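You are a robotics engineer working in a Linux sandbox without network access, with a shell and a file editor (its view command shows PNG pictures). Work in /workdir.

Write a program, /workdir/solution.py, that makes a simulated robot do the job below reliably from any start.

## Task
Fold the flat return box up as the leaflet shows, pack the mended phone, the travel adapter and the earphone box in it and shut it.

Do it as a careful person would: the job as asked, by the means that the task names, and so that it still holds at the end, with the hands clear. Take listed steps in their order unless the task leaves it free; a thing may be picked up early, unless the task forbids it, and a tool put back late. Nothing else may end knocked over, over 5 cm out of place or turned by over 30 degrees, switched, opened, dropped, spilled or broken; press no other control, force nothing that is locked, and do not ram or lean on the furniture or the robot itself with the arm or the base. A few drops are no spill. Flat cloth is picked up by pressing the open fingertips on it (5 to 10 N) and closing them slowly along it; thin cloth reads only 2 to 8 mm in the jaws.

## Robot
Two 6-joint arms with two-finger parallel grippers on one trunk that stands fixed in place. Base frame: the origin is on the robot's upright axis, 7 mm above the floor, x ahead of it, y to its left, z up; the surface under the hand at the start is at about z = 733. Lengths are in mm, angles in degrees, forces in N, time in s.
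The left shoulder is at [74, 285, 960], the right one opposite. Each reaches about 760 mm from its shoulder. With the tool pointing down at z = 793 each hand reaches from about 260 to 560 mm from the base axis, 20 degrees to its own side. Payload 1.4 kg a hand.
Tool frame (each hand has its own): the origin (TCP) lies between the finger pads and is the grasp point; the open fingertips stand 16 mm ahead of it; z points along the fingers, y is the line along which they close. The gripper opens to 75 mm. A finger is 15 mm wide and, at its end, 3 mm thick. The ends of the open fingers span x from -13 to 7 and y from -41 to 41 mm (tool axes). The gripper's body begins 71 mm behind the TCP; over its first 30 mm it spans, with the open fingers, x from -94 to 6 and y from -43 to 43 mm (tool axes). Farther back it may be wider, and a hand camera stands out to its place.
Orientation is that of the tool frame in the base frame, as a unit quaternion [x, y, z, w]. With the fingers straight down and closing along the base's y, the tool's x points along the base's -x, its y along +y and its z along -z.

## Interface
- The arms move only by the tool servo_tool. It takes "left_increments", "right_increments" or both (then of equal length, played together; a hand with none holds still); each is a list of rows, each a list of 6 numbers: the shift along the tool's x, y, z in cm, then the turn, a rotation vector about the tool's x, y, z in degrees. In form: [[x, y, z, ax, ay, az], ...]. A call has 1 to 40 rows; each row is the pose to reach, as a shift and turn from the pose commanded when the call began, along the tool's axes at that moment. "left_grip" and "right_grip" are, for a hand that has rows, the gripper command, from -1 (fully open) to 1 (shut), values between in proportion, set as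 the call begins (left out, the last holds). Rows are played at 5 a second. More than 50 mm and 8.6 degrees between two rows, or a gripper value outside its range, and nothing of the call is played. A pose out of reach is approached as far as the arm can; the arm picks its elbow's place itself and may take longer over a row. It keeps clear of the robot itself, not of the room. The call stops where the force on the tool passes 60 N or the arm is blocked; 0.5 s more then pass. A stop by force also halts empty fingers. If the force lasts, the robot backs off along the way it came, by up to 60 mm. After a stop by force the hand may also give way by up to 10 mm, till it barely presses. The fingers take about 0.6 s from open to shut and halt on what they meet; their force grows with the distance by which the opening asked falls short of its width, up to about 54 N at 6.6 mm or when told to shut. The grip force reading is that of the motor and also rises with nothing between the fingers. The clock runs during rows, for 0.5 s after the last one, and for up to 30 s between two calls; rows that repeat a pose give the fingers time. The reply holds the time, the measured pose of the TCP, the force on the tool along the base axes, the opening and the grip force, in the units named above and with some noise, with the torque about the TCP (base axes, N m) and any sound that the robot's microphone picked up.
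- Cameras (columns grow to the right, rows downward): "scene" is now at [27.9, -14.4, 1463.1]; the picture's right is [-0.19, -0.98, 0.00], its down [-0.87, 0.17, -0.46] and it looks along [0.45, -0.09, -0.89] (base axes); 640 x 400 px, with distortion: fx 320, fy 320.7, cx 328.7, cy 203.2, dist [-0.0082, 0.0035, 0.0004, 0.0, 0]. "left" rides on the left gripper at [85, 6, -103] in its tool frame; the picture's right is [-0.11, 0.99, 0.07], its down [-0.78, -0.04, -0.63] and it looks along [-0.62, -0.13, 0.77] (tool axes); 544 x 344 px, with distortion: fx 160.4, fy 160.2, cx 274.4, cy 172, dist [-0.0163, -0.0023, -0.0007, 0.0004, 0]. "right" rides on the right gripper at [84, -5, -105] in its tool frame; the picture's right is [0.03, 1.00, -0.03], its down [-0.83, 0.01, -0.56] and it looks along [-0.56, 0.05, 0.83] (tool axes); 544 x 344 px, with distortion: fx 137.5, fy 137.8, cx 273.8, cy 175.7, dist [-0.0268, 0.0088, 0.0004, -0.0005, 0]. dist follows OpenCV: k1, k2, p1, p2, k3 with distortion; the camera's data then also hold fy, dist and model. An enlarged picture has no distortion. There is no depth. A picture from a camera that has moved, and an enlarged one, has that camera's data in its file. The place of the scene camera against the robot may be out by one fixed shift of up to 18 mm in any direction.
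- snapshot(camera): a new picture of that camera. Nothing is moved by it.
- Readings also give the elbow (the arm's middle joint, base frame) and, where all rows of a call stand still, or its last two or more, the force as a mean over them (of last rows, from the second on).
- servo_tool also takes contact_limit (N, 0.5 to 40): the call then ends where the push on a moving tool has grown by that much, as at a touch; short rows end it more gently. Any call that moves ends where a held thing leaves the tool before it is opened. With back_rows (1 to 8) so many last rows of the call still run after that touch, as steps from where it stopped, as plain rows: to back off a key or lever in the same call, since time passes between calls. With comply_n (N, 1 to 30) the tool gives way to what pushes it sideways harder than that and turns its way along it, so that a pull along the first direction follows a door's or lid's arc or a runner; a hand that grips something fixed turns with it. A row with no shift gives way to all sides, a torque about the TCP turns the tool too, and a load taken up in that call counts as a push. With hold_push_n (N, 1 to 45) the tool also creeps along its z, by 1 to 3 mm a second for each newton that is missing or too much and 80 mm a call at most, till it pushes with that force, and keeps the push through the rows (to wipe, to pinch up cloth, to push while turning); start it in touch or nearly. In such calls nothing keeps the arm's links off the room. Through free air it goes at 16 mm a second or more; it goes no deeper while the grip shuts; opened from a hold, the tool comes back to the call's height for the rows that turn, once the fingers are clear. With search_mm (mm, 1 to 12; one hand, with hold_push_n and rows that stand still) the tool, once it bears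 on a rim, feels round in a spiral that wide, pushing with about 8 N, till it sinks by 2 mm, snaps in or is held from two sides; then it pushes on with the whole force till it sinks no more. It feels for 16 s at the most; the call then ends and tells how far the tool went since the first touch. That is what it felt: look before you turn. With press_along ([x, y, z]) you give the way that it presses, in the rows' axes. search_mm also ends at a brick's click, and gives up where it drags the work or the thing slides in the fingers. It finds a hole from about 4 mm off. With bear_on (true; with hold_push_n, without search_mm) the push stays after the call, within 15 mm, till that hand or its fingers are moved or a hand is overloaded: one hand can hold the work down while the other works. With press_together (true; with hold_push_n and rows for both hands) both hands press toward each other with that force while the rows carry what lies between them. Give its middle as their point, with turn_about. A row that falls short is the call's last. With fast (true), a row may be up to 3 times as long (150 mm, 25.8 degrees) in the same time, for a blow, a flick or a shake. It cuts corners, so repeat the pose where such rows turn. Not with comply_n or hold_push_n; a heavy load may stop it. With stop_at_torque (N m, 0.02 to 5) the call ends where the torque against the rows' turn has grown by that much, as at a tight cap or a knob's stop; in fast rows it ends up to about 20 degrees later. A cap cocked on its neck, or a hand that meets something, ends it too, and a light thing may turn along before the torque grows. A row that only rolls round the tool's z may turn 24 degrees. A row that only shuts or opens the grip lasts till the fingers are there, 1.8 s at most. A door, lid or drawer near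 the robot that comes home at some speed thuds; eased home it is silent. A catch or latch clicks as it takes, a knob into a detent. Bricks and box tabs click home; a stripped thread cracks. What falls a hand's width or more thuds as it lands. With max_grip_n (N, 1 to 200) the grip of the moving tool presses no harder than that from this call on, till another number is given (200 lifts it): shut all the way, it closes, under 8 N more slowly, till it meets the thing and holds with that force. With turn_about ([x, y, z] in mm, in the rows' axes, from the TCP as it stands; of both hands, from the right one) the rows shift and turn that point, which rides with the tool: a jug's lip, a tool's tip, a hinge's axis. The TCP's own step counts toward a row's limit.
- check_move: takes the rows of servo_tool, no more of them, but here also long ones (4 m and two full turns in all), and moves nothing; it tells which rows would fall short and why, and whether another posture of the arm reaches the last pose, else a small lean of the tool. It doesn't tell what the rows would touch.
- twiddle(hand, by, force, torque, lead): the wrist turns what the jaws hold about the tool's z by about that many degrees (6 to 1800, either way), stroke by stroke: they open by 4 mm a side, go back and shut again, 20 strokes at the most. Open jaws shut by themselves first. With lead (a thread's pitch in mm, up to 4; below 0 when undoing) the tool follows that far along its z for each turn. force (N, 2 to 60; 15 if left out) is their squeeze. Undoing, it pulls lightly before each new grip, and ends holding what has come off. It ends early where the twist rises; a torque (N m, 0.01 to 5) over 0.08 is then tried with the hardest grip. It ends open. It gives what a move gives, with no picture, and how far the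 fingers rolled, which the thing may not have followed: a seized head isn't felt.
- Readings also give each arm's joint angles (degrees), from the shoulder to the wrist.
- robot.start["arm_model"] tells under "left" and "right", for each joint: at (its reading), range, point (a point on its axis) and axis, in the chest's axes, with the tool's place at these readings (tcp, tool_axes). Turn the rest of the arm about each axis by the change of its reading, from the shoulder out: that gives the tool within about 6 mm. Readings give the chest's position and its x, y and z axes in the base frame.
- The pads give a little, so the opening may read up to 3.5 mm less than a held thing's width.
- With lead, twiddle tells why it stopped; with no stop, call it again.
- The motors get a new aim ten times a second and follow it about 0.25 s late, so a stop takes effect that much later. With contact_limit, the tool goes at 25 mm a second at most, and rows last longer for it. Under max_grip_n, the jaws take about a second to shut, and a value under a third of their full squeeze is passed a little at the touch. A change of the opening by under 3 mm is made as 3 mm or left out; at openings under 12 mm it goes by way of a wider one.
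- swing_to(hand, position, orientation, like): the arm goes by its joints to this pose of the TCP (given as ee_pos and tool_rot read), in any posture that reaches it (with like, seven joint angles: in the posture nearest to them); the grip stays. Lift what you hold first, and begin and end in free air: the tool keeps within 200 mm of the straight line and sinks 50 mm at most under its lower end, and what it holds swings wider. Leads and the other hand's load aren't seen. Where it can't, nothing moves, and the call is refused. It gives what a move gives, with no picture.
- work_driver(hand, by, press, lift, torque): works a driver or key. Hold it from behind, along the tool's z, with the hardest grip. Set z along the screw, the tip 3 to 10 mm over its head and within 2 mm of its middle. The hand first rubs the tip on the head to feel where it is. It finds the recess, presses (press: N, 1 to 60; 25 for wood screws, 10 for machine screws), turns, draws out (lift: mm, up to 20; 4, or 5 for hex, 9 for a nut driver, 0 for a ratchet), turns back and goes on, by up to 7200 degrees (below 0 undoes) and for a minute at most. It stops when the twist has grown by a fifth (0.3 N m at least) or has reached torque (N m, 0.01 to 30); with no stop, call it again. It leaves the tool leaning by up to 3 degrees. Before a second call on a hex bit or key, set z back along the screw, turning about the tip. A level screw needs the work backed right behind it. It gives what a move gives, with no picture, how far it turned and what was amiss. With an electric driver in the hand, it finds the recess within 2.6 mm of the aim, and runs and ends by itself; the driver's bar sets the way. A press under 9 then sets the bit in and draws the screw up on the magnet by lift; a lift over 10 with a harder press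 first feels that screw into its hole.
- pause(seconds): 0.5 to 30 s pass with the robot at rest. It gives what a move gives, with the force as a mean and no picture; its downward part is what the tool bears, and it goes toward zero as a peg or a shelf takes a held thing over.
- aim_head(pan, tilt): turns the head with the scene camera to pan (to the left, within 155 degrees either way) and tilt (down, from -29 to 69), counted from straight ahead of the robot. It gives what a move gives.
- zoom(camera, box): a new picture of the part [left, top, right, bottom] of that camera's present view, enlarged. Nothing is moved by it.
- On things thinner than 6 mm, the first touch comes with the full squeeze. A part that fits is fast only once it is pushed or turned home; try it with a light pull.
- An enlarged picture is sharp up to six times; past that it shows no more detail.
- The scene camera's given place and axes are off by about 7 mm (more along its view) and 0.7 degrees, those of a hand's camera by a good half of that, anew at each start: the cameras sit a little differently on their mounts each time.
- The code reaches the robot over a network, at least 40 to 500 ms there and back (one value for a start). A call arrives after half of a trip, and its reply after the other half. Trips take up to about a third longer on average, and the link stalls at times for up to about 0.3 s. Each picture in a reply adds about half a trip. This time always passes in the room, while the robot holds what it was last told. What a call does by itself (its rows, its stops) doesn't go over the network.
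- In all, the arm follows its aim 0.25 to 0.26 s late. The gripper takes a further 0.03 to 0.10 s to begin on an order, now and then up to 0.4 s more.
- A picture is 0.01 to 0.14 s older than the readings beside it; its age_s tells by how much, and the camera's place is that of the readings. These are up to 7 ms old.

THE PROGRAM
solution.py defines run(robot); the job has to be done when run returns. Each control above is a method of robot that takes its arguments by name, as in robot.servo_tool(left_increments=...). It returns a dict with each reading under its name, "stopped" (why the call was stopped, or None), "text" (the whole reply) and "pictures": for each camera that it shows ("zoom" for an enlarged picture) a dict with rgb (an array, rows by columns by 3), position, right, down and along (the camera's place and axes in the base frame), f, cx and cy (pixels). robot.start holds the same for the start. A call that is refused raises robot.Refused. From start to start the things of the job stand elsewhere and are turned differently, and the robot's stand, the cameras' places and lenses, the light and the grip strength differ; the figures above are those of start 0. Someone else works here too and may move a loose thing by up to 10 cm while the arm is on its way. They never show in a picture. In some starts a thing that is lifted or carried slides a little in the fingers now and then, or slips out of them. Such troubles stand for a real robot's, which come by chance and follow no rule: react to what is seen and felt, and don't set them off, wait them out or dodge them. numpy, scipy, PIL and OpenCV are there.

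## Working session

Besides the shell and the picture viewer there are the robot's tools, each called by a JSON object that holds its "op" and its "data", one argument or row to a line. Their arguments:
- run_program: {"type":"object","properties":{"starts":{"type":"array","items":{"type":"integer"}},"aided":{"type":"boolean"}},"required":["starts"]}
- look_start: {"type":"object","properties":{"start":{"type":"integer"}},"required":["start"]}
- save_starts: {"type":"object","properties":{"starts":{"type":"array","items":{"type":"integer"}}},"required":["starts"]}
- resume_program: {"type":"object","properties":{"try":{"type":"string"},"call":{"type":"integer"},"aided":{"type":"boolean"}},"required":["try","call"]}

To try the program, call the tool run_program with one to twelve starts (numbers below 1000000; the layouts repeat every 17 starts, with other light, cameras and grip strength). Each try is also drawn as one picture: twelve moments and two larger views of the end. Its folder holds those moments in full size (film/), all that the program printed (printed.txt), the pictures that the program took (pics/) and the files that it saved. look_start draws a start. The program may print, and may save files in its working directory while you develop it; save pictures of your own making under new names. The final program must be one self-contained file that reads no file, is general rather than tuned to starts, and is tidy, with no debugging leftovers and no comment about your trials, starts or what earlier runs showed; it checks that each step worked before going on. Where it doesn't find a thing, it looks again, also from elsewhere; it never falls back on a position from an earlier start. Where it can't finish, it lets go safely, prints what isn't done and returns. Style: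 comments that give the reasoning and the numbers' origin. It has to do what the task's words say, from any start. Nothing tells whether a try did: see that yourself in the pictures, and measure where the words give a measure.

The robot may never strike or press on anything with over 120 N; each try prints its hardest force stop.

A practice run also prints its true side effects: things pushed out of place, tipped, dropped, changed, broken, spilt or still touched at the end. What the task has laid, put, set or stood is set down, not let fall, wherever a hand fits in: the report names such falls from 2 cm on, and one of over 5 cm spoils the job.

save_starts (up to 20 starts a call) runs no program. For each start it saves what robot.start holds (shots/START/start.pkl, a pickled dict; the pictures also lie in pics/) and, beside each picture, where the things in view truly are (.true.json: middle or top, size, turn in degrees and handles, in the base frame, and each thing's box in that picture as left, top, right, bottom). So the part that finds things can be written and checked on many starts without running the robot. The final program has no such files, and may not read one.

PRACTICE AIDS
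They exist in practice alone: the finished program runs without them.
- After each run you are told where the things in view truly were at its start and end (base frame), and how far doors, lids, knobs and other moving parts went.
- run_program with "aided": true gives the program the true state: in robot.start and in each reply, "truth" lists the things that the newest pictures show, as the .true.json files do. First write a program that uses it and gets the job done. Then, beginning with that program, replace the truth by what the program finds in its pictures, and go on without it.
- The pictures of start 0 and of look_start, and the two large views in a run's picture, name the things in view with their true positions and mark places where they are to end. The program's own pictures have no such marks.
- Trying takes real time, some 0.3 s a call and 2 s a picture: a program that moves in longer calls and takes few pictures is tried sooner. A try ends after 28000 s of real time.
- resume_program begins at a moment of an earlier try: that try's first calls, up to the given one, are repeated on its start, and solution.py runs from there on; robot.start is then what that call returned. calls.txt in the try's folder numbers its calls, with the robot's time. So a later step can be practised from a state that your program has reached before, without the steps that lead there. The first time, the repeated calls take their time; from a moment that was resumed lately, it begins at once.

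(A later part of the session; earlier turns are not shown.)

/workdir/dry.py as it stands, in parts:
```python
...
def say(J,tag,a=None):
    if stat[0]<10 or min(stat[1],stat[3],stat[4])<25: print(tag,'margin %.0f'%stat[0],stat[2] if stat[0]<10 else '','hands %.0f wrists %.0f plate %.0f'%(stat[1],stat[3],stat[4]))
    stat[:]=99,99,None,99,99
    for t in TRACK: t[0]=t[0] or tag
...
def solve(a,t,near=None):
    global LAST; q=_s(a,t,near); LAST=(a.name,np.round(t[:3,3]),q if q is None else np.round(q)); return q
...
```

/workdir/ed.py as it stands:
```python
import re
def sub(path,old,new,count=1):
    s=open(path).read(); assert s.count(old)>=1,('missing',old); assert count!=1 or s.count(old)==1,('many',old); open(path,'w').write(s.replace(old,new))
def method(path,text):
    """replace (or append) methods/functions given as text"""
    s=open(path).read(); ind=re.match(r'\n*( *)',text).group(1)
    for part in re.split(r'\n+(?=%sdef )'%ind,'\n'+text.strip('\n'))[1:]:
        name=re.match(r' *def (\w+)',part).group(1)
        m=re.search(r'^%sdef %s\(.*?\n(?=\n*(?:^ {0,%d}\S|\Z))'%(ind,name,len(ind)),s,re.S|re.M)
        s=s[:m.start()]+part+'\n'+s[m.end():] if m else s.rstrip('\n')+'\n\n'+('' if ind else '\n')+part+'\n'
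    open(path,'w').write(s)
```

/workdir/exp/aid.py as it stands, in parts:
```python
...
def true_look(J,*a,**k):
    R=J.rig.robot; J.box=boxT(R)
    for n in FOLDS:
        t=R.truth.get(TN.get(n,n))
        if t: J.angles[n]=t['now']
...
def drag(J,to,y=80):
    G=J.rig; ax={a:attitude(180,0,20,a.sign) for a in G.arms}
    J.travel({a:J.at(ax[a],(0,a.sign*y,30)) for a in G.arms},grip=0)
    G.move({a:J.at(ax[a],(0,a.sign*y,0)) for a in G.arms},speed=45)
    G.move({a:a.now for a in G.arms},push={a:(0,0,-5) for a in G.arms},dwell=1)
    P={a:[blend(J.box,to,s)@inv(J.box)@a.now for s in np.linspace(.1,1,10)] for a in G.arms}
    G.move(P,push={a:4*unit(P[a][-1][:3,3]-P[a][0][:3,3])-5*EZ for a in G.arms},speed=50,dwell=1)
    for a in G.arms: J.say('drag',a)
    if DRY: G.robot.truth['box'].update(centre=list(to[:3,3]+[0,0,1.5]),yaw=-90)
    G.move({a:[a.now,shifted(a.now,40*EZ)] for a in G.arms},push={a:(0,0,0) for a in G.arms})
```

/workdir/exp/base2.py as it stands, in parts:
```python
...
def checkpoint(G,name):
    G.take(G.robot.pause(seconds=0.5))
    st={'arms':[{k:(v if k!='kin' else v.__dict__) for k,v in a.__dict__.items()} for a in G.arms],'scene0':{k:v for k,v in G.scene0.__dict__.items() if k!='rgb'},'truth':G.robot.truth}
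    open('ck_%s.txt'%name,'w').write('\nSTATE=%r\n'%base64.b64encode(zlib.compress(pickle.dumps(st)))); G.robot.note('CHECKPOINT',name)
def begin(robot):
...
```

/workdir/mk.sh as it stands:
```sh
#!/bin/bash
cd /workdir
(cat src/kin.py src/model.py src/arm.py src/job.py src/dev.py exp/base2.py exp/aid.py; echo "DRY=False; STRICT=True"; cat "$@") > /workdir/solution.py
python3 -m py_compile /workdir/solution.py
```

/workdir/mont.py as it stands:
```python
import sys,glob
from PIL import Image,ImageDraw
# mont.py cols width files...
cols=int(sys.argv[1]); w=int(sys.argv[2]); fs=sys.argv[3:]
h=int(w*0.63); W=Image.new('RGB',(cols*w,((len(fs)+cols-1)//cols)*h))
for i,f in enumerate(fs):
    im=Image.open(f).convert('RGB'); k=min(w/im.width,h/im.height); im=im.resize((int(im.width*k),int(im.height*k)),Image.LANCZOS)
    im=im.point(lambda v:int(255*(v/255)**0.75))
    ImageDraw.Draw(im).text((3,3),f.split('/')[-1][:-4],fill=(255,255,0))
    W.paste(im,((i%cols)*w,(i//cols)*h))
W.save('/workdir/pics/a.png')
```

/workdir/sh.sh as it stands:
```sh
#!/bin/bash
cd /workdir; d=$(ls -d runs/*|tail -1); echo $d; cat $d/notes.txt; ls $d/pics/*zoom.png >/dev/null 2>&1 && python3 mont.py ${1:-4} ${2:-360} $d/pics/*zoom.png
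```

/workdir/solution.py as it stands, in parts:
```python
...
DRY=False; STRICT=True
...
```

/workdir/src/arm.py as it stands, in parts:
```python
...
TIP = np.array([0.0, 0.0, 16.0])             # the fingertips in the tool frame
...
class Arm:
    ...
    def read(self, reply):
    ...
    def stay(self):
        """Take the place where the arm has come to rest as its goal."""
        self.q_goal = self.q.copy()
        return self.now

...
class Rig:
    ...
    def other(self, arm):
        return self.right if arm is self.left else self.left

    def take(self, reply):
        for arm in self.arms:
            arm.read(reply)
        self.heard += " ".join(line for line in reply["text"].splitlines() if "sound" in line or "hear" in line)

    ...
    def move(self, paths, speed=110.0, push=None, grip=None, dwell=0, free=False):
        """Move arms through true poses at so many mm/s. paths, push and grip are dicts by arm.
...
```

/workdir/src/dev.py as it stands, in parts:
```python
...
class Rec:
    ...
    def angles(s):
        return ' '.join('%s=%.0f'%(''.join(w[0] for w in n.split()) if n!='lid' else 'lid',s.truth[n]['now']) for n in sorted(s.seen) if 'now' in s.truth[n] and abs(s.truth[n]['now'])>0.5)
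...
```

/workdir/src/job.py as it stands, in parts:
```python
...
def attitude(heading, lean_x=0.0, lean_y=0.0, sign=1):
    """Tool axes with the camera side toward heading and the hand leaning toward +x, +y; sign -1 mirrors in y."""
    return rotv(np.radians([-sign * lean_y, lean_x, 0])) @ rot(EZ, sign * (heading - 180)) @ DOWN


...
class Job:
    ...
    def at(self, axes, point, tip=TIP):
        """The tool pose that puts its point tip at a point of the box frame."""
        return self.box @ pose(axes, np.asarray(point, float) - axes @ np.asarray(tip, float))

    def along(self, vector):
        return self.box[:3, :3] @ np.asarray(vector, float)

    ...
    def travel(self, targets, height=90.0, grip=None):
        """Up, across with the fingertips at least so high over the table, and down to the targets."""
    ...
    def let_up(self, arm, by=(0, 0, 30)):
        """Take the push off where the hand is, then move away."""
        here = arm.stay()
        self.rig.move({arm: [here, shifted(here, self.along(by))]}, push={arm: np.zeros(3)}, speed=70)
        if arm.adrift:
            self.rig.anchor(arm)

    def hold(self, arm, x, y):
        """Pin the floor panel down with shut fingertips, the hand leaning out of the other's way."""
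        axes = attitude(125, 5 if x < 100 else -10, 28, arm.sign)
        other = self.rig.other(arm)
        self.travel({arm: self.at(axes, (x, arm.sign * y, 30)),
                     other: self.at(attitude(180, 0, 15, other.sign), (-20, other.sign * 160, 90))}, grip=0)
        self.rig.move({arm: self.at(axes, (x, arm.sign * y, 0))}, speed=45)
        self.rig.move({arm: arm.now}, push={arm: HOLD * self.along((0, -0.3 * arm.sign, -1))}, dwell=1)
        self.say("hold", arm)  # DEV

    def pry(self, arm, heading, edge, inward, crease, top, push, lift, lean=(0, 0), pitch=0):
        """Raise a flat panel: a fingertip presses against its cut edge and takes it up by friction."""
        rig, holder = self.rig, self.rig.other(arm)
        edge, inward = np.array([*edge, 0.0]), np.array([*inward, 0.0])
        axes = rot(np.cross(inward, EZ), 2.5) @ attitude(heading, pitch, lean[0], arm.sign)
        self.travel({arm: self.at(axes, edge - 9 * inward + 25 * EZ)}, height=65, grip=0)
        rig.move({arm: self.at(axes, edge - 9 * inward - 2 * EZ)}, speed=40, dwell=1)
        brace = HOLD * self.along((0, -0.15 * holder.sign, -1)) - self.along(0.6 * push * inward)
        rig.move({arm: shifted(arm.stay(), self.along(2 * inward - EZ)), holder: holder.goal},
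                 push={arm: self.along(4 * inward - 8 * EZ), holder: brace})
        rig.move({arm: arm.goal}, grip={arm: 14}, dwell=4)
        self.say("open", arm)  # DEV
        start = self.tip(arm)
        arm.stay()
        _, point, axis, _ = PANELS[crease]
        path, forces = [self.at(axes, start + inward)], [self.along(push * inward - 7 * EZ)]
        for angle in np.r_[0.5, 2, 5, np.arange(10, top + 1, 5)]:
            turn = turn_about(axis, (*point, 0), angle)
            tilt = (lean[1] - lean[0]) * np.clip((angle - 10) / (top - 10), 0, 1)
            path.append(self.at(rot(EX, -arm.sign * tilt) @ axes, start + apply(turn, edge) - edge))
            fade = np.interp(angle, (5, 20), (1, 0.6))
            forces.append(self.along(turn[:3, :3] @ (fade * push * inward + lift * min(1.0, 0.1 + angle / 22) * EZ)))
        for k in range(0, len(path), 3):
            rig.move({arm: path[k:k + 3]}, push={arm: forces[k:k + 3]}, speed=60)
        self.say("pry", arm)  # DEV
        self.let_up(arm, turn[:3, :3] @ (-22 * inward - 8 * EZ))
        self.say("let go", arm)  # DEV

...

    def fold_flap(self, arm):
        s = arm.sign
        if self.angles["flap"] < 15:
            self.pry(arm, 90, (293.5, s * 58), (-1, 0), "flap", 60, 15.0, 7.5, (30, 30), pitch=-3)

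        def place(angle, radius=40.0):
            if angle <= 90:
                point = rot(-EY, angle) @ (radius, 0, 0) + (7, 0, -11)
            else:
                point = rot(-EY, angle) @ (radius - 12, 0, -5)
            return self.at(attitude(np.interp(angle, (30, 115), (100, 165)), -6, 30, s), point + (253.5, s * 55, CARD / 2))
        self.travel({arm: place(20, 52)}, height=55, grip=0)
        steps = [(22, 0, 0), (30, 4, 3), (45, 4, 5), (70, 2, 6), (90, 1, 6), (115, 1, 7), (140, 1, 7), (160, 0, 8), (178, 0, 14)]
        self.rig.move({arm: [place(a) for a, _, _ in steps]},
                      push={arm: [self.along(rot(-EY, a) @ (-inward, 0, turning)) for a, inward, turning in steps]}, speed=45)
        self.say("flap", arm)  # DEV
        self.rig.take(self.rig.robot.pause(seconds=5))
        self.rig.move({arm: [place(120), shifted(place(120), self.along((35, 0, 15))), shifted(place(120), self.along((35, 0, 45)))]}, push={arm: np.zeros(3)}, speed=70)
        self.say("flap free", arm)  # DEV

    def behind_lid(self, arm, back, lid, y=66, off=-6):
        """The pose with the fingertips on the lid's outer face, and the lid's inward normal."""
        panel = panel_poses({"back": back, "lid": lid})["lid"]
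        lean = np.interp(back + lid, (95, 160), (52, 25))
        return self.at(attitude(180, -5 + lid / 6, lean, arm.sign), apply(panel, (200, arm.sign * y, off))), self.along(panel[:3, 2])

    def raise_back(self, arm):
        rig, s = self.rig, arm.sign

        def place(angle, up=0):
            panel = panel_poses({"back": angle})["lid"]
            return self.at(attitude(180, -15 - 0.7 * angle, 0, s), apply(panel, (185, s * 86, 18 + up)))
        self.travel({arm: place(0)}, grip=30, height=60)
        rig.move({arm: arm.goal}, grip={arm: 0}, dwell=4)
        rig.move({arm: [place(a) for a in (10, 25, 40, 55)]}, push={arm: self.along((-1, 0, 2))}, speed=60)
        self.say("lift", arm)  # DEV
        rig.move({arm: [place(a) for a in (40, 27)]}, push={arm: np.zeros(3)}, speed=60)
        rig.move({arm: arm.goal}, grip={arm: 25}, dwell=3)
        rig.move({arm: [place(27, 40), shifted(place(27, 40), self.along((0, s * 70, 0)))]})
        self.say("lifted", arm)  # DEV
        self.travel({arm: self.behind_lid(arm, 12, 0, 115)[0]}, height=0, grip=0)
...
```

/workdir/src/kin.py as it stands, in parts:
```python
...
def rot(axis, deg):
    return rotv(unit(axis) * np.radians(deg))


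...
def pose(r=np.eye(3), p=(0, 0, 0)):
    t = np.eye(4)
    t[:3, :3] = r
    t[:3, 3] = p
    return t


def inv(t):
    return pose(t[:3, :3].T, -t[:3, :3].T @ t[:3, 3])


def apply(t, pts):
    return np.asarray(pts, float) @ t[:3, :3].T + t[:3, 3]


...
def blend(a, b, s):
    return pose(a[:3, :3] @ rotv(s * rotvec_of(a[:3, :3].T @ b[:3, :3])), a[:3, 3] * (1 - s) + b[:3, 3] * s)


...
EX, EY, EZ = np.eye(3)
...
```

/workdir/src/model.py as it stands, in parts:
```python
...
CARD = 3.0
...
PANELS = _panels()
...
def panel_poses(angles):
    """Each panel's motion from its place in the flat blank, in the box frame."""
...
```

View /workdir/pics/a.png

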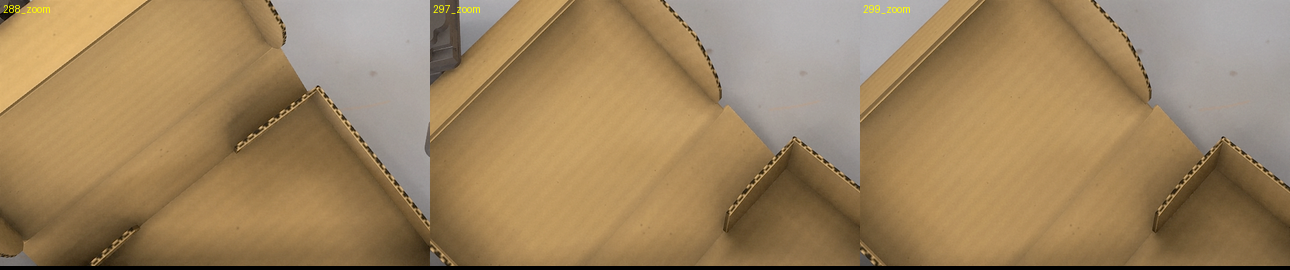

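```bash
cd /workdir && cat > /tmp/p.py <<'E'
from ed import *
method('src/job.py','''
    def grip_front(self, arm):
        """Take the double front wall between the jaws, near its end on the arm's side."""
        axes = attitude(90, 0, 30, arm.sign)
        self.travel({arm: self.at(axes, (-68, arm.sign * 55, 70))}, height=80, grip=40)
        self.rig.move({arm: self.at(axes, (-68, arm.sign * 55, 32))}, speed=60, dwell=1)
        self.rig.move({arm: arm.goal}, grip={arm: 6}, dwell=3)
        self.say("grip", arm)  # DEV

    def slide(self, arm, to):
        """Move the tray by its gripped wall."""
        held = inv(self.box) @ arm.stay()
        self.rig.move({arm: [blend(self.box, to, part) @ held for part in (0.25, 0.5, 0.75, 1)]}, speed=55, dwell=1)
        self.box = to

    def let_go_front(self, arm):
        self.rig.move({arm: arm.stay()}, push={arm: np.zeros(3)})
        self.rig.move({arm: arm.goal}, grip={arm: 30}, dwell=2)
        self.let_up(arm, (0, 0, 45))

    def behind_lid(self, arm, back, lid, away=0.0):
        """The pose with the fingertips behind the lid's far edge, and the lid's inward normal."""
        panel = panel_poses({"back": back, "lid": lid})["lid"]
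        tip = apply(panel, (253.5, arm.sign * 30, CARD / 2)) + rot(-EY, max(back + lid, 110) - 166) @ (21, 0, 0) + away * EX
        return self.at(attitude(110, -5, 30, arm.sign), tip), self.along(panel[:3, 2])

    def shut(self, arm):
        rig, s, stop = self.rig, arm.sign, self.rig.other(arm)
        axes = attitude(180, -20, 0, -s)
        self.travel({stop: self.at(axes, (-86, 0, 20))}, grip=75)
        rig.move({stop: self.at(axes, (-86, 0, -2))}, speed=40)
        rig.move({stop: stop.stay()}, push={stop: -10 * EZ}, dwell=1)
        self.say("stop", stop)  # DEV
        self.travel({arm: self.behind_lid(arm, self.angles["back"], self.angles["lid"], 20)[0]}, height=175, grip=0)
        for part in (((self.angles["back"], 0), (60, 0), (75, 0), (90, 5)), ((90, 25), (90, 40)), ((90, 50),), ((90, 60),), ((90, 72),), ((90, 82),), ((90, 92),)):
            steps = [self.behind_lid(arm, *a) for a in part]
            rig.move({arm: [t for t, _ in steps]}, push={arm: [2 * n - EZ for _, n in steps]}, speed=50)
            self.say("shut", arm)  # DEV
        for force in (8, 16, 30):
            rig.move({arm: arm.stay()}, push={arm: -force * EZ}, dwell=2)
            self.say("press", arm)  # DEV
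        self.pic(half=130)  # DEV
        self.let_up(arm, (0, s * 40, 80))
        self.pic(half=130)  # DEV
        self.say("free", arm)  # DEV
''')
E
PYTHONPATH=. python3 /tmp/p.py
cat > exp/e12.py <<'E'

def main(robot):
    G=begin(robot); L,R=G.arms; J=Job(G); true_look(J)
    def look(p=(50,0,30),half=170): J.pic(p,half); true_look(J); J.say('look')
    if J.box[0,3]<350:
        J.grip_front(R); to=pose(np.eye(3),(400,-10,J.box[2,3])); J.slide(R,to); J.let_go_front(R); J.say('slid',R)
        if not DRY: look()
        checkpoint(G,'out')
    J.shut(L)
E
./mk.sh exp/e12.py runs/035_start4/ck_back.txt; python3 dry.py
```

```text
grip margin 30  hands 99 wrists 99 plate 1
slid margin 31  hands 99 wrists 99 plate 3
stop margin 51  hands 99 wrists 99 plate 14
shut margin 45  hands 15 wrists 18 plate 29
shut margin 49  hands 3 wrists 12 plate 29
shut margin 53  hands 1 wrists 8 plate 29
shut margin 59  hands 1 wrists 17 plate 29
shut margin 63  hands 1 wrists 12 plate 29
press margin 65  hands 1 wrists 12 plate 29
press margin 65  hands 0 wrists 12 plate 29
press margin 65  hands 1 wrists 12 plate 29
free margin 49  hands 0 wrists 12 plate 29
dry ok
```

```bash
cd /workdir && cat > /tmp/p.py <<'E'
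from ed import *
sub('src/job.py','''        axes = attitude(180, -20, 0, -s)
        self.travel({stop: self.at(axes, (-86, 0, 20))}, grip=75)
        rig.move({stop: self.at(axes, (-86, 0, -2))}, speed=40)''','''        axes = attitude(90, -20, 35, -s)
        self.travel({stop: self.at(axes, (-83, -s * 5, 20))}, grip=0)
        rig.move({stop: self.at(axes, (-80, -s * 5, -2))}, speed=40)''')
sub('src/job.py','(253.5, arm.sign * 30, CARD / 2)','(253.5, arm.sign * 10, CARD / 2)')
sub('exp/e12.py','''J.grip_front(R); to=pose(np.eye(3),(400,-10,J.box[2,3])); J.slide(R,to); J.let_go_front(R); J.say('slid',R)
        if not DRY: look()''','''drag(J,pose(np.eye(3),(405,-10,J.box[2,3])),50); look()''')
E
PYTHONPATH=. python3 /tmp/p.py; ./mk.sh exp/e12.py runs/035_start4/ck_back.txt; python3 dry.py
```

```text
stop margin 34  hands 35 wrists 54 plate 21
shut margin 8 ('left', [27.0, 53.0, 42.0, 80.0, 75.0, 15.0]) hands 99 wrists 99 plate 21
shut margin 26  hands 99 wrists 99 plate 21
shut margin 44  hands 52 wrists 99 plate 21
shut margin 48  hands 35 wrists 99 plate 21
shut margin 52  hands 16 wrists 99 plate 21
shut margin 58  hands 5 wrists 99 plate 21
shut margin 62  hands 5 wrists 99 plate 21
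press margin 64  hands 5 wrists 99 plate 21
press margin 64  hands 5 wrists 99 plate 21
press margin 64  hands 3 wrists 54 plate 21
free margin 49  hands 5 wrists 99 plate 21
dry ok
```

```bash
cd /workdir && sed -i 's/-s \* 5, /-s * 22, /g; s/(253.5, arm.sign \* 10,/(253.5, arm.sign * 22,/' src/job.py && sed -i 's/(0,a.sign\*y,/(-20*(y<80),a.sign*y,/g' exp/aid.py && ./mk.sh exp/e12.py runs/035_start4/ck_back.txt; python3 dry.py | tail -3
```

```text
press margin 65  hands 12 wrists 99 plate 18
free margin 48  hands 12 wrists 99 plate 18
dry ok
```

{"op": "resume_program", "data": {
  "try": "035_start4",
  "call": 227,
  "aided": true
}}

```text
start 4: the program ran to its end; ended at 640 s after 24 calls; force stops 0; side effects: the hand isn't clear of pb box; picture: runs/037_start4/film.png
truly, at the start (base frame, mm): flat return box middle [418.0, -38.0, 739.0], turned -88.0 degrees; mended phone middle [517.0, 209.0, 746.0], turned -16.0 degrees; flat return box inside top [419.0, -38.0, 741.0], turned -88.0 degrees; travel adapter middle [469.0, -274.0, 749.0], turned 77.0 degrees; earphone box middle [380.0, -263.0, 748.0], turned -22.0 degrees; flat return box left front ear middle [316.0, 74.0, 739.0], turned to -0.0 degrees (shut 90.0, open 0.0); flat return box inner wall middle [266.0, -43.0, 739.0], turned to -0.0 degrees (shut 90.0, open 0.0); flat return box right front ear middle [324.0, -157.0, 739.0], turned to -0.0 degrees (shut 90.0, open 0.0); flat return box wall top middle [294.0, -42.0, 739.0], turned to -0.0 degrees (shut 90.0, open 0.0); flat return box front wall middle [322.0, -41.0, 739.0], turned to -0.0 degrees (shut 90.0, open 0.0); flat return box right side middle [422.0, -154.0, 739.0], turned to 0.0 degrees (shut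 90.0, open 0.0); flat return box left side middle [414.0, 78.0, 739.0], turned to 0.0 degrees (shut 90.0, open 0.0); flat return box right back ear middle [518.0, -151.0, 739.0], turned to 0.0 degrees (shut 90.0, open 0.0); blue charging lead middle [332.0, 285.0, 740.0]; narrow blue plug middle [436.0, 229.0, 742.0], turned -76.0 degrees; flat return box left back ear middle [509.0, 81.0, 739.0], turned to 0.0 degrees (shut 90.0, open 0.0)
truly, at the end (base frame, mm): flat return box middle [387.0, -9.0, 739.0], turned -84.0 degrees; mended phone middle [517.0, 209.0, 746.0], turned -16.0 degrees; flat return box inside top [388.0, -9.0, 741.0], turned -84.0 degrees; travel adapter middle [469.0, -274.0, 749.0], turned 77.0 degrees; earphone box middle [380.0, -263.0, 748.0], turned -22.0 degrees; flat return box right front ear middle [326.0, -80.0, 764.0], turned to 89.6 degrees (shut 90.0, open 0.0); flat return box front wall middle [315.0, -18.0, 764.0], turned to 89.5 degrees (shut 90.0, open 0.0); flat return box inner wall middle [322.0, -17.0, 765.0], turned to 98.0 degrees (shut 90.0, open 0.0); flat return box wall top middle [319.0, -17.0, 789.0], turned to 81.0 degrees (shut 90.0, open 0.0); flat return box left side middle [376.0, 82.0, 764.0], turned to 88.6 degrees (shut 90.0, open 0.0); flat return box right side middle [397.0, -101.0, 764.0], turned to 88.7 degrees (shut 90.0, open 0.0); flat return box left back ear middle [449.0, 63.0, 764.0], turned to 86.8 degrees (shut 90.0, open 0.0); flat return box right back ear middle [463.0, -66.0, 764.0], turned to 87.7 degrees (shut 90.0, open 0.0); flat return box back wall middle [478.0, 1.0, 753.0], turned to 34.4 degrees (shut 90.0, open 0.0); narrow blue plug middle [436.0, 229.0, 742.0], turned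 -76.0 degrees; flat return box left lid wing middle [536.0, 97.0, 821.0], turned to 83.2 degrees (shut 90.0, open 0.0)
truly, parts that move: flat return box left front ear turns from 90 (shut) to 0 (open) degrees: -0 at the start, -0 to 89.7 on the way, 89.6 at the end; flat return box inner wall turns from 90 (shut) to 0 (open) degrees: -0 at the start, -0 to 98 on the way, 98 at the end; flat return box right front ear turns from 90 (shut) to 0 (open) degrees: -0 at the start, -0 to 89.7 on the way, 89.6 at the end; flat return box wall top turns from 90 (shut) to 0 (open) degrees: -0 at the start, -0 to 81 on the way, 81 at the end; flat return box front wall turns from 90 (shut) to 0 (open) degrees: -0 at the start, -0 to 89.5 on the way, 89.5 at the end; flat return box right side turns from 90 (shut) to 0 (open) degrees: 0 at the start, 0 to 88.7 on the way, 88.7 at the end; flat return box left side turns from 90 (shut) to 0 (open) degrees: 0 at the start, 0 to 88.7 on the way, 88.6 at the end; flat return box right back ear turns from 90 (shut) to 0 (open) degrees: 0 at the start, 0 to 88 on the way, 87.7 at the end
```

```bash
cd /workdir && ./sh.sh 3 430
```

```text
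runs/037_start4
[4] drag l 112,41,1 F -3,1,2 w0 bw=33 fw=90 iw=98 lbe=87 llw=83 ls=89 lid=-1 rbe=88 rfe=90 rs=89 wt=81 BOX 111,-13,0,-3,0 
[4] drag r 95,-63,2 F -4,-1,5 w0  BOX 111,-13,0,-3,0 
[6] look lfe=90 rlw=83  
[7] CHECKPOINT out
[10] stop r -91,-29,2 F -3,-3,18 w0   
[12] shut l 53,25,157 F 3,-1,0 w0 lf=103 BOX -17,-8,0,3,0 
[13] shut l -16,29,126 F 2,-1,1 w0 bw=35 BOX -17,-8,0,3,0 
[14] shut l -29,30,112 F 1,-0,0 w0  BOX -17,-8,0,3,0 
[15] shut l -38,31,98 F 3,-1,1 w0  BOX -17,-8,0,3,0 
[16] shut l -47,32,77 F 0,0,0 w0  BOX -17,-8,0,3,0 
[17] shut l -50,32,59 F 0,1,0 w0  BOX -17,-8,0,3,0 
[18] shut l -50,32,40 F 1,0,1 w0  BOX -17,-8,0,3,0 
[19] press l -62,46,17 F -0,0,0 w0  BOX -17,-8,0,3,0 
[20] press l -69,57,4 F 2,-0,14 w0  BOX -17,-5,2,4,1 
[21] press l -72,61,-1 F 1,1,33 w0  BOX -16,-4,1,5,0 
[24] free l -75,102,77 F -0,1,-1 w0 bw=34 BOX -19,3,0,5,0 
```

View /workdir/pics/a.png

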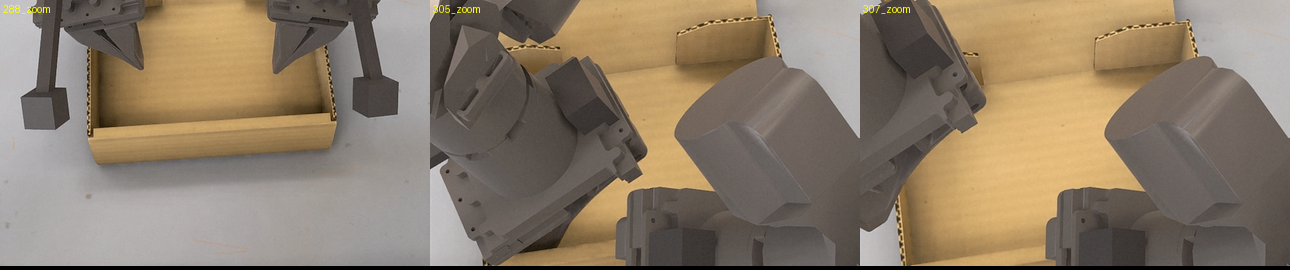

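```bash
cd /workdir && cat > /tmp/p.py <<'E'
from ed import *
method('src/job.py','''
    def behind_lid(self, arm, back, lid, away=0.0):
        """The pose with the fingers hooked behind the lid's far edge, and the lid's inward normal."""
        s, slope = arm.sign, back + lid
        panel = panel_poses({"back": back, "lid": lid})["lid"]
        axes = attitude(95, np.interp(slope, (35, 90, 130), (-24, -10, 0)), 30, s)
        # The flank bears on the edge at first; once the lid leans forward, the tip bears on its face.
        flank = self.at(axes, apply(panel, (255, s * 36, 0)) + away * EX, (0, -s * 11, -16))
        tip = self.at(axes, apply(panel, (224, s * 22, -4)))
        return blend(flank, tip, np.clip((slope - 100) / 30, 0, 1)), self.along(panel[:3, 2])

    def swing_lid(self, arm, angles):
        steps = [self.behind_lid(arm, *a) for a in angles]
        self.rig.move({arm: [t for t, _ in steps]}, push={arm: [2 * n - EZ for _, n in steps]}, speed=50)
        self.say("swing", arm)  # DEV

    def hook_lid(self, arm):
        back, lid = self.angles["back"], self.angles["lid"]
        target = self.behind_lid(arm, back, lid, 18)[0]
        self.travel({arm: target}, height=apply(inv(self.box) @ target, TIP)[2] + 35 + 45 * np.cos(np.radians(back + lid)), grip=0)
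        self.rig.move({arm: self.behind_lid(arm, back, lid, -6)[0]}, push={arm: self.along((-3, 0, 0))}, speed=50, dwell=1)
        self.say("hook", arm)  # DEV

    def raise_back(self, arm):
        self.hook_lid(arm)
        self.swing_lid(arm, [(a, 0) for a in (30, 45, 60, 75) if a > self.angles["back"] + 10] + [(92, 8), (92, 22)])
        self.rig.take(self.rig.robot.pause(seconds=10))
        self.rig.move({arm: [self.behind_lid(arm, *a)[0] for a in ((85, 5), (60, 0), (50, 0, 20))]}, push={arm: np.zeros(3)})
        self.say("back free", arm)  # DEV

    def shut(self, arm):
        rig, s, stop = self.rig, arm.sign, self.rig.other(arm)
        axes = attitude(90, -18, 35, -s)
        self.travel({stop: self.at(axes, (-84, -s * 22, 15))}, grip=0)
        self.say("over", stop)  # DEV
        rig.move({stop: self.at(axes, (-84, -s * 22, -2))}, speed=40, dwell=1)
        self.say("land", stop)  # DEV
        rig.move({stop: stop.stay()}, push={stop: -8 * EZ}, dwell=1)
        self.say("stop", stop)  # DEV
        self.hook_lid(arm)
        for part in (((75, 5), (90, 10)), ((90, 25), (90, 40)), ((90, 50),), ((90, 60),), ((90, 72),), ((90, 82),), ((90, 92),)):
            self.swing_lid(arm, part)
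        for force in (8, 16, 30):
            rig.move({arm: arm.stay()}, push={arm: -force * EZ}, dwell=2)
            self.say("press", arm)  # DEV
        self.pic(half=130)  # DEV
        self.let_up(arm, (0, s * 90, 80))
        self.pic(half=130)  # DEV
        self.say("free", arm)  # DEV
''')
sub('src/job.py','''    def hold(self, arm, x, y):''','''    def hold(self, arm, x, y, heading=125):''')
sub('src/job.py','attitude(125, 5 if x < 100 else -10, 28, arm.sign)','attitude(heading, 5 if -20 < x < 100 else -10, 28, arm.sign)')
sub('exp/e12.py',"    J.shut(L)","""    if J.angles['back']<45:
        J.hold(R,-28,20,95); true_look(J); J.raise_back(L); J.let_up(R); look((150,0,100)); checkpoint(G,'up')
        if J.angles['back']<45 and not DRY: return
    J.shut(L)""")
E
PYTHONPATH=. python3 /tmp/p.py; ./mk.sh exp/e12.py runs/037_start4/ck_out.txt; python3 dry.py | sort -u | head
```

```text
dry ok
free margin 40  hands 15 wrists 99 plate 15
hook margin 36  hands 99 wrists 99 plate 15
press margin 58  hands 15 wrists 99 plate 15
stop margin 32  hands 99 wrists 99 plate 15
swing margin 31  hands 99 wrists 99 plate 15
swing margin 35  hands 99 wrists 99 plate 15
swing margin 38  hands 99 wrists 99 plate 15
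swing margin 43  hands 52 wrists 99 plate 15
swing margin 47  hands 37 wrists 99 plate 15
```

{"op": "resume_program", "data": {
  "try": "037_start4",
  "call": 234,
  "aided": true
}}

```text
start 4: the program ran to its end; ended at 642 s after 11 calls; force stops 0; side effects: pb box flap is still touched; picture: runs/038_start4/film.png
truly, at the start (base frame, mm): flat return box middle [418.0, -38.0, 739.0], turned -88.0 degrees; mended phone middle [517.0, 209.0, 746.0], turned -16.0 degrees; flat return box inside top [419.0, -38.0, 741.0], turned -88.0 degrees; travel adapter middle [469.0, -274.0, 749.0], turned 77.0 degrees; earphone box middle [380.0, -263.0, 748.0], turned -22.0 degrees; flat return box left front ear middle [316.0, 74.0, 739.0], turned to -0.0 degrees (shut 90.0, open 0.0); flat return box inner wall middle [266.0, -43.0, 739.0], turned to -0.0 degrees (shut 90.0, open 0.0); flat return box right front ear middle [324.0, -157.0, 739.0], turned to -0.0 degrees (shut 90.0, open 0.0); flat return box wall top middle [294.0, -42.0, 739.0], turned to -0.0 degrees (shut 90.0, open 0.0); flat return box front wall middle [322.0, -41.0, 739.0], turned to -0.0 degrees (shut 90.0, open 0.0); flat return box right side middle [422.0, -154.0, 739.0], turned to 0.0 degrees (shut 90.0, open 0.0); flat return box left side middle [414.0, 78.0, 739.0], turned to 0.0 degrees (shut 90.0, open 0.0); flat return box right back ear middle [518.0, -151.0, 739.0], turned to 0.0 degrees (shut 90.0, open 0.0); blue charging lead middle [332.0, 285.0, 740.0]; narrow blue plug middle [436.0, 229.0, 742.0], turned -76.0 degrees; flat return box left back ear middle [509.0, 81.0, 739.0], turned to 0.0 degrees (shut 90.0, open 0.0)
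truly, at the end (base frame, mm): flat return box middle [405.0, -11.0, 739.0], turned -89.0 degrees; mended phone middle [517.0, 209.0, 746.0], turned -16.0 degrees; flat return box inside top [407.0, -11.0, 741.0], turned -89.0 degrees; travel adapter middle [469.0, -274.0, 749.0], turned 77.0 degrees; earphone box middle [380.0, -263.0, 748.0], turned -22.0 degrees; flat return box right front ear middle [338.0, -75.0, 764.0], turned to 89.6 degrees (shut 90.0, open 0.0); flat return box inner wall middle [341.0, -12.0, 765.0], turned to 98.0 degrees (shut 90.0, open 0.0); flat return box wall top middle [337.0, -12.0, 789.0], turned to 81.0 degrees (shut 90.0, open 0.0); flat return box front wall middle [334.0, -12.0, 764.0], turned to 89.5 degrees (shut 90.0, open 0.0); flat return box lid flap middle [573.0, -7.0, 887.0], turned to 103.5 degrees (shut 90.0, open 0.0); flat return box right side middle [407.0, -103.0, 764.0], turned to 88.7 degrees (shut 90.0, open 0.0); flat return box lid middle [553.0, -8.0, 826.0], turned to 12.5 degrees (shut 90.0, open 0.0); flat return box left lid wing middle [538.0, 81.0, 839.0], turned to 83.2 degrees (shut 90.0, open 0.0); flat return box right back ear middle [476.0, -74.0, 764.0], turned to 88.0 degrees (shut 90.0, open 0.0); flat return box left side middle [404.0, 81.0, 764.0], turned to 88.7 degrees (shut 90.0, open 0.0); flat return box back wall middle [495.0, -9.0, 756.0], turned to 41.7 degrees (shut 90.0, open 0.0)
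truly, parts that move: flat return box left front ear turns from 90 (shut) to 0 (open) degrees: -0 at the start, -0 to -0 on the way, -0 at the end; flat return box inner wall turns from 90 (shut) to 0 (open) degrees: -0 at the start, -0 to 98 on the way, 98 at the end; flat return box right front ear turns from 90 (shut) to 0 (open) degrees: -0 at the start, -0 to 89.7 on the way, 89.6 at the end; flat return box wall top turns from 90 (shut) to 0 (open) degrees: -0 at the start, -0 to 81 on the way, 81 at the end; flat return box front wall turns from 90 (shut) to 0 (open) degrees: -0 at the start, -0 to 89.5 on the way, 89.5 at the end; flat return box right side turns from 90 (shut) to 0 (open) degrees: 0 at the start, 0 to 88.7 on the way, 88.7 at the end; flat return box left side turns from 90 (shut) to 0 (open) degrees: 0 at the start, 0 to 88.7 on the way, 88.7 at the end; flat return box right back ear turns from 90 (shut) to 0 (open) degrees: 0 at the start, 0 to 90.1 on the way, 88 at the end
```

```bash
cd /workdir && ./sh.sh 3 430
```

```text
runs/038_start4
[3] hold r -41,-25,-3 F 1,-8,27 w0 bw=33 fw=90 iw=98 lbe=87 llw=83 ls=89 rbe=88 rfe=90 rs=89 wt=81  
[5] hook l 250,22,69 F 4,0,1 w0 bw=29 lid=-1 lf=121  
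[6] swing l 28,21,144 F 3,-1,1 w0 bw=90 lid=28 lf=103 rbe=90 rlw=83  
[8] back free l 227,24,108 F -3,2,0 w0 bw=42 lid=13 lf=105 rbe=88  
[10] look lid=12 lf=104  
[11] CHECKPOINT up
```

View /workdir/pics/a.png

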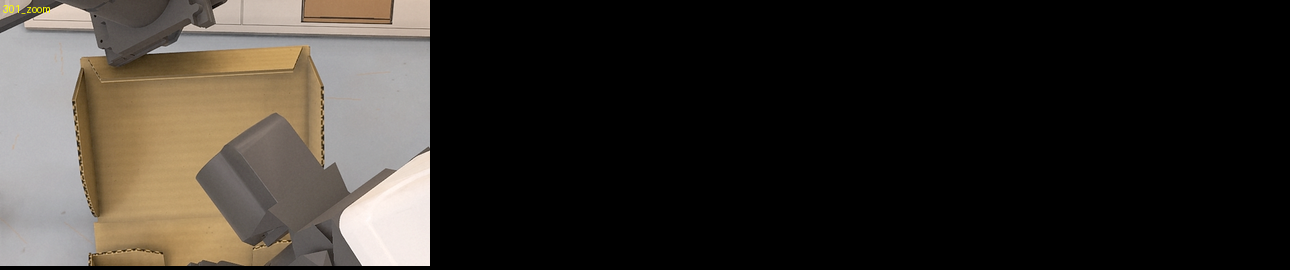

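```bash
cd /workdir && sed -i "s/J.angles\['back'\]<45/J.angles['back']<40/g" exp/e12.py && ./mk.sh exp/e12.py runs/038_start4/ck_up.txt
```

```text
(no output)
```

{"op": "resume_program", "data": {
  "try": "038_start4",
  "call": 245,
  "aided": true
}}

```text
start 4: the program ran to its end; ended at 676 s after 18 calls; force stops 0; side effects: the hand isn't clear of pb box; picture: runs/039_start4/film.png
truly, at the start (base frame, mm): flat return box middle [418.0, -38.0, 739.0], turned -88.0 degrees; mended phone middle [517.0, 209.0, 746.0], turned -16.0 degrees; flat return box inside top [419.0, -38.0, 741.0], turned -88.0 degrees; travel adapter middle [469.0, -274.0, 749.0], turned 77.0 degrees; earphone box middle [380.0, -263.0, 748.0], turned -22.0 degrees; flat return box left front ear middle [316.0, 74.0, 739.0], turned to -0.0 degrees (shut 90.0, open 0.0); flat return box inner wall middle [266.0, -43.0, 739.0], turned to -0.0 degrees (shut 90.0, open 0.0); flat return box right front ear middle [324.0, -157.0, 739.0], turned to -0.0 degrees (shut 90.0, open 0.0); flat return box wall top middle [294.0, -42.0, 739.0], turned to -0.0 degrees (shut 90.0, open 0.0); flat return box front wall middle [322.0, -41.0, 739.0], turned to -0.0 degrees (shut 90.0, open 0.0); flat return box right side middle [422.0, -154.0, 739.0], turned to 0.0 degrees (shut 90.0, open 0.0); flat return box left side middle [414.0, 78.0, 739.0], turned to 0.0 degrees (shut 90.0, open 0.0); flat return box right back ear middle [518.0, -151.0, 739.0], turned to 0.0 degrees (shut 90.0, open 0.0); blue charging lead middle [332.0, 285.0, 740.0]; narrow blue plug middle [436.0, 229.0, 742.0], turned -76.0 degrees; flat return box left back ear middle [509.0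, 81.0, 739.0], turned to 0.0 degrees (shut 90.0, open 0.0)
truly, at the end (base frame, mm): flat return box middle [382.0, 29.0, 739.0], turned -79.0 degrees; mended phone middle [517.0, 209.0, 746.0], turned -16.0 degrees; flat return box inside top [384.0, 29.0, 741.0], turned -79.0 degrees; travel adapter middle [469.0, -274.0, 749.0], turned 77.0 degrees; earphone box middle [380.0, -263.0, 748.0], turned -22.0 degrees; flat return box right front ear middle [327.0, -45.0, 764.0], turned to 89.6 degrees (shut 90.0, open 0.0); flat return box front wall middle [311.0, 15.0, 764.0], turned to 89.5 degrees (shut 90.0, open 0.0); flat return box inner wall middle [318.0, 17.0, 765.0], turned to 98.1 degrees (shut 90.0, open 0.0); flat return box left lid wing middle [372.0, 117.0, 806.0], turned to 87.5 degrees (shut 90.0, open 0.0); flat return box wall top middle [315.0, 16.0, 789.0], turned to 81.0 degrees (shut 90.0, open 0.0); flat return box right side middle [400.0, -61.0, 764.0], turned to 89.6 degrees (shut 90.0, open 0.0); flat return box lid flap middle [338.0, 20.0, 834.0], turned to 102.2 degrees (shut 90.0, open 0.0); flat return box lid middle [400.0, 33.0, 821.0], turned to 66.8 degrees (shut 90.0, open 0.0); flat return box right lid wing middle [406.0, -56.0, 806.0], turned to 87.5 degrees (shut 90.0, open 0.0); flat return box left side middle [364.0, 119.0, 764.0], turned to 89.6 degrees (shut 90.0, open 0.0); flat return box left front ear middle [303.0, 77.0, 764.0], turned to 89.6 degrees (shut 90.0, open 0.0)
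truly, parts that move: flat return box left front ear turns from 90 (shut) to 0 (open) degrees: -0 at the start, -0 to 89.7 on the way, 89.6 at the end; flat return box inner wall turns from 90 (shut) to 0 (open) degrees: -0 at the start, -0 to 98.1 on the way, 98.1 at the end; flat return box right front ear turns from 90 (shut) to 0 (open) degrees: -0 at the start, -0 to 89.7 on the way, 89.6 at the end; flat return box wall top turns from 90 (shut) to 0 (open) degrees: -0 at the start, -0 to 81 on the way, 81 at the end; flat return box front wall turns from 90 (shut) to 0 (open) degrees: -0 at the start, -0 to 89.5 on the way, 89.5 at the end; flat return box right side turns from 90 (shut) to 0 (open) degrees: 0 at the start, 0 to 89.6 on the way, 89.6 at the end; flat return box left side turns from 90 (shut) to 0 (open) degrees: 0 at the start, 0 to 89.6 on the way, 89.6 at the end; flat return box right back ear turns from 90 (shut) to 0 (open) degrees: 0 at the start, 0 to 90.1 on the way, 88 at the end
```

```bash
cd /workdir && ./sh.sh 2 500
```

```text
runs/039_start4
[1] over r -86,-24,14 F 0,-1,1 w0 fw=90 iw=98 lfe=90 llw=83 ls=89 lid=12 lf=103 rfe=90 rlw=83 rs=89 wt=81  
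[2] land r -88,-25,3 F -7,-7,16 w0   
[3] stop r -89,-26,2 F -1,0,10 w0   
[5] hook l 191,20,115 F 3,-1,1 w0 lid=13 BOX -14,-4,0,1,0 
[6] swing l 50,25,146 F 3,-1,0 w0 bw=82 lid=19 BOX -16,0,2,5,1 
[7] swing l 5,24,129 F 3,-2,2 w0 bw=90 lid=34 BOX -17,2,0,6,0 
[8] swing l -11,24,116 F 1,-1,2 w0 llw=85 lid=46 rlw=85 BOX -17,3,0,7,0 
[9] swing l -22,23,103 F 2,-2,2 w0 llw=86 lid=57 lf=102 rlw=87 BOX -17,3,0,7,0 
[10] swing l -31,22,86 F 1,-0,2 w0 llw=87 lid=69 BOX -17,3,0,7,0 
[11] swing l -37,24,65 F 0,-0,4 w0 lid=82 BOX -17,5,0,7,0 
[12] swing l -38,24,49 F -1,1,4 w0 llw=88 lid=92 rlw=88 BOX -17,5,0,7,0 
[13] press l -38,25,47 F 0,1,9 w0 ls=90 lid=93 rs=90 BOX -17,5,0,7,0 
[14] press l -38,26,46 F -0,2,20 w0  BOX -17,5,0,7,0 
[15] press l -41,31,40 F 0,4,31 w0 lf=103 BOX -17,5,0,7,0 
[18] free l -44,121,118 F 1,-0,-1 w0 lid=67 lf=102 BOX -22,40,0,10,0 
```

View /workdir/pics/a.png

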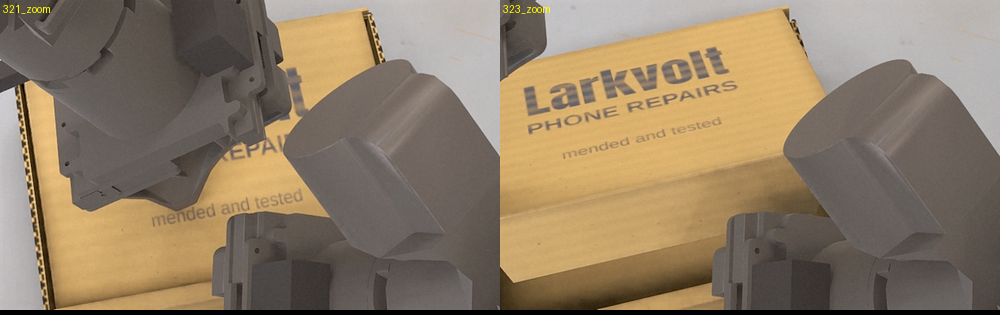

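```bash
cd /workdir && cat > /tmp/p.py <<'E'
from ed import *
import re
s=open('src/job.py').read()
s=s[:s.index('    def fold_flap')]
s+='''    def fold_flap(self, arm):
        s = arm.sign
        if self.angles["flap"] < 12:
            self.pry(arm, 90, (293.5, s * 58), (-1, 0), "flap", 55, 15.0, 6.5, (30, 30), pitch=-3)

        def place(angle, radius=40.0):
            return self.at(attitude(110, -6, 30, s), rot(-EY, angle) @ (radius, 0, 0) + (260.5, s * 55, -9.5))
        self.travel({arm: place(18, 54)}, height=55, grip=0)
        steps = [(22, 0, 0), (30, 4, 3), (45, 3, 4), (70, 1, 4), (100, 0, 4)]
        self.rig.move({arm: [place(a) for a, _, _ in steps]},
                      push={arm: [self.along(rot(-EY, a) @ (-inward, 0, turning)) for a, inward, turning in steps]}, speed=45)
        self.say("flap", arm)  # DEV
        self.rig.move({arm: [place(70), place(40, 55)]}, push={arm: np.zeros(3)}, speed=70)
        self.say("flap free", arm)  # DEV

    def on_flap(self, arm, back, lid, flap, overlap, away=0.0):
        """The pose with the fingers reaching so far over the flap's end, on its outer side."""
        s, slope = arm.sign, back + lid + flap
        panel = panel_poses({"back": back, "lid": lid, "flap": flap})["flap"]
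        axes = attitude(95, np.interp(slope, (90, 150, 200, 250), (-18, -15, -15, -30)), 30, s)
        # The flank bears on the edge at first; once the flap leans forward, the tip bears on its face.
        flank = self.at(axes, apply(panel, (293.5, s * 15, 0)) + away * EX, (0, -s * (2.5 + 0.27 * overlap), 16 - overlap))
        tip = self.at(axes, apply(panel, (293.5 - overlap, s * 5, -4 - away)))
        return blend(flank, tip, np.clip((slope - 115) / 20, 0, 1))

    def swing_lid(self, arm, angles, overlap):
        """Hook over the flap's end and draw the lid through these pairs of back wall and lid angles."""
        now, flap = (self.angles["back"], self.angles["lid"]), self.angles["flap"]
        target = self.on_flap(arm, *now, flap, overlap, 15)
        self.travel({arm: target}, height=apply(inv(self.box) @ target, TIP)[2] + overlap + 25, grip=0)
        self.rig.move({arm: self.on_flap(arm, *now, flap, overlap, -4)}, push={arm: self.along((-2, 0, 0))}, speed=50, dwell=1)
        self.say("hook", arm)  # DEV
        angles = [a for a in angles if sum(a) > sum(now) + 8]
        forces = [self.along(rot(-EY, sum(a)) @ (np.interp(sum(a), (0, 60), (-3.5, -1)), 0, 1.4)) for a in angles]
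        self.rig.move({arm: [self.on_flap(arm, *a, flap + 8, overlap) for a in angles]}, push={arm: forces}, speed=50)
        self.say("swing", arm)  # DEV

    def raise_back(self, arm):
        self.swing_lid(arm, [(10, 0), (25, 0), (40, 0), (55, 2), (70, 5), (90, 10), (92, 25)], 25)
        self.rig.take(self.rig.robot.pause(seconds=10))
        flap = self.angles["flap"]
        self.rig.move({arm: [self.on_flap(arm, *a, flap, 25, away) for *a, away in ((85, 12, 0), (60, 10, 0), (45, 10, 15))]}, push={arm: np.zeros(3)})
        self.say("back free", arm)  # DEV

    def plant(self, arm, x, lean):
        """Stand the shut fingers on the table as a stop for the box."""
        axes = attitude(90, lean, 35, arm.sign)
        self.travel({arm: self.at(axes, (x, arm.sign * 3, 15))}, height=75, grip=0)
        self.rig.move({arm: self.at(axes, (x, arm.sign * 3, 1))}, speed=35, dwell=1)
        self.rig.move({arm: arm.stay()}, push={arm: -12 * EZ}, dwell=1)
        self.say("stop", arm)  # DEV

    def shut(self, arm):
        rig, s, stop = self.rig, arm.sign, self.rig.other(arm)
        self.plant(stop, -80, -16)
        self.swing_lid(arm, [(60, 12), (75, 15), (88, 20), (90, 32), (90, 45)], 16)
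        rig.move({arm: arm.stay()}, push={arm: -2.5 * EZ})
        self.let_up(stop, (-8, 0, 25))
        axes = attitude(90, 0, 35, -s)
        rig.move({stop: [self.at(axes, p) for p in ((-85, -s * 150, 60), (110, -s * 150, 75), (110, -s * 40, 75))]})
        self.say("round", arm)  # DEV
        self.pic(half=150)  # DEV
        self.plant(stop, 98, 0)
        bias = np.zeros(3)
        for lid, flap in ((52, 68), (57, 82), (61, 96), (65, 106), (73, 106), (81, 104)):
            true_look(self)  # DEV
            poses = panel_poses({"back": 90, "lid": lid, "flap": flap})
            levers = [apply(poses["flap"], (277.5, 0, 0)) - apply(poses[n], (*PANELS[n][1], 1.5)) for n in ("lid", "flap")]
            fx, fz = np.linalg.solve([[-r[2], r[0]] for r in levers], (220, 190 * np.clip((flap - 50) / 50, 0, 1)))
            target = self.on_flap(arm, 90, lid, flap, 16)
            for _ in range(3):
                rig.move({arm: target}, push={arm: self.along((fx, 0, fz)) + bias}, speed=35, dwell=1)
                lack = apply(target, TIP) - apply(arm.now, TIP)
                self.say("tuck %d %d lack %s" % (lid, flap, np.round(lack)), arm)  # DEV
                if np.linalg.norm(lack) < 4:
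                    break
                bias = np.clip(bias + 0.2 * lack, -5, 5)
        self.pic(half=130)  # DEV
        self.let_up(arm, (-25, 0, 8))
        self.say("tucked", arm)  # DEV
        axes = attitude(110, -10, 30, s)
        self.travel({arm: self.at(axes, (-42, s * 5, 85))}, height=90)
        rig.move({arm: self.at(axes, (-42, s * 5, 50))}, push={arm: -6 * EZ}, speed=30, dwell=1)
        self.say("down", arm)  # DEV
        rig.move({arm: arm.stay()}, push={arm: -20 * EZ}, dwell=2)
        rig.take(rig.robot.pause(seconds=15))
        self.say("press", arm)  # DEV
        self.let_up(arm, (0, 0, 70))
        self.pic(half=130)  # DEV
        self.say("free", arm)  # DEV
        rig.take(rig.robot.pause(seconds=20))  # DEV
        self.say("later", arm)  # DEV
'''
open('src/job.py','w').write(s)
sub('src/job.py','fade = np.interp(angle, (5, 20), (1, 0.6))','fade = np.interp(angle, (5, 20, 55), (1, 0.6, 0.4))')
E
PYTHONPATH=. python3 /tmp/p.py
cat > exp/e12.py <<'E'

def main(robot):
    G=begin(robot); L,R=G.arms; J=Job(G); true_look(J)
    def look(p=(50,0,30),half=170,**k): J.pic(p,half); true_look(J); J.say('look'); DRY and J.angles.update(k)
    if J.angles['flap']<30:
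        J.fold_flap(L); look((230,0,10),80,flap=50)
        if J.angles['flap']<30: return
        J.let_up(R); J.hold(R,-15,20,95); J.raise_back(L); J.let_up(R); look((150,0,130),80)
        drag(J,pose(np.eye(3),(420,-10,J.box[2,3])),50); true_look(J); look((150,0,130),80,flap=50,back=42,lid=12); checkpoint(G,'up')
        if J.angles['back']<35: return
    J.shut(L)
E
./mk.sh exp/e12.py runs/034_start4/ck_wings.txt; python3 dry.py | cut -c1-110
```

```text
open margin 28  hands 17 wrists 99 plate 99
pry margin 34  hands 16 wrists 99 plate 99
let go margin 34  hands 18 wrists 99 plate 99
flap margin 34  hands 17 wrists 99 plate 99
flap free margin 36  hands 24 wrists 99 plate 99
hold margin 36  hands 17 wrists 99 plate 36
swing margin 39  hands 15 wrists 2 plate 36
back free margin 43  hands 44 wrists 5 plate 36
drag margin 43  hands 10 wrists 99 plate 25
stop margin 40  hands 21 wrists 53 plate 26
hook margin 6 ('left', [28.0, 46.0, 44.0, 82.0, 78.0, 16.0]) hands 42 wrists 99 plate 26
swing margin 27  hands 17 wrists 29 plate 26
round margin 32  hands 7 wrists 29 plate 26
down margin 42  hands 45 wrists 21 plate 85
free margin 56  hands 39 wrists 21 plate 99
dry ok
```

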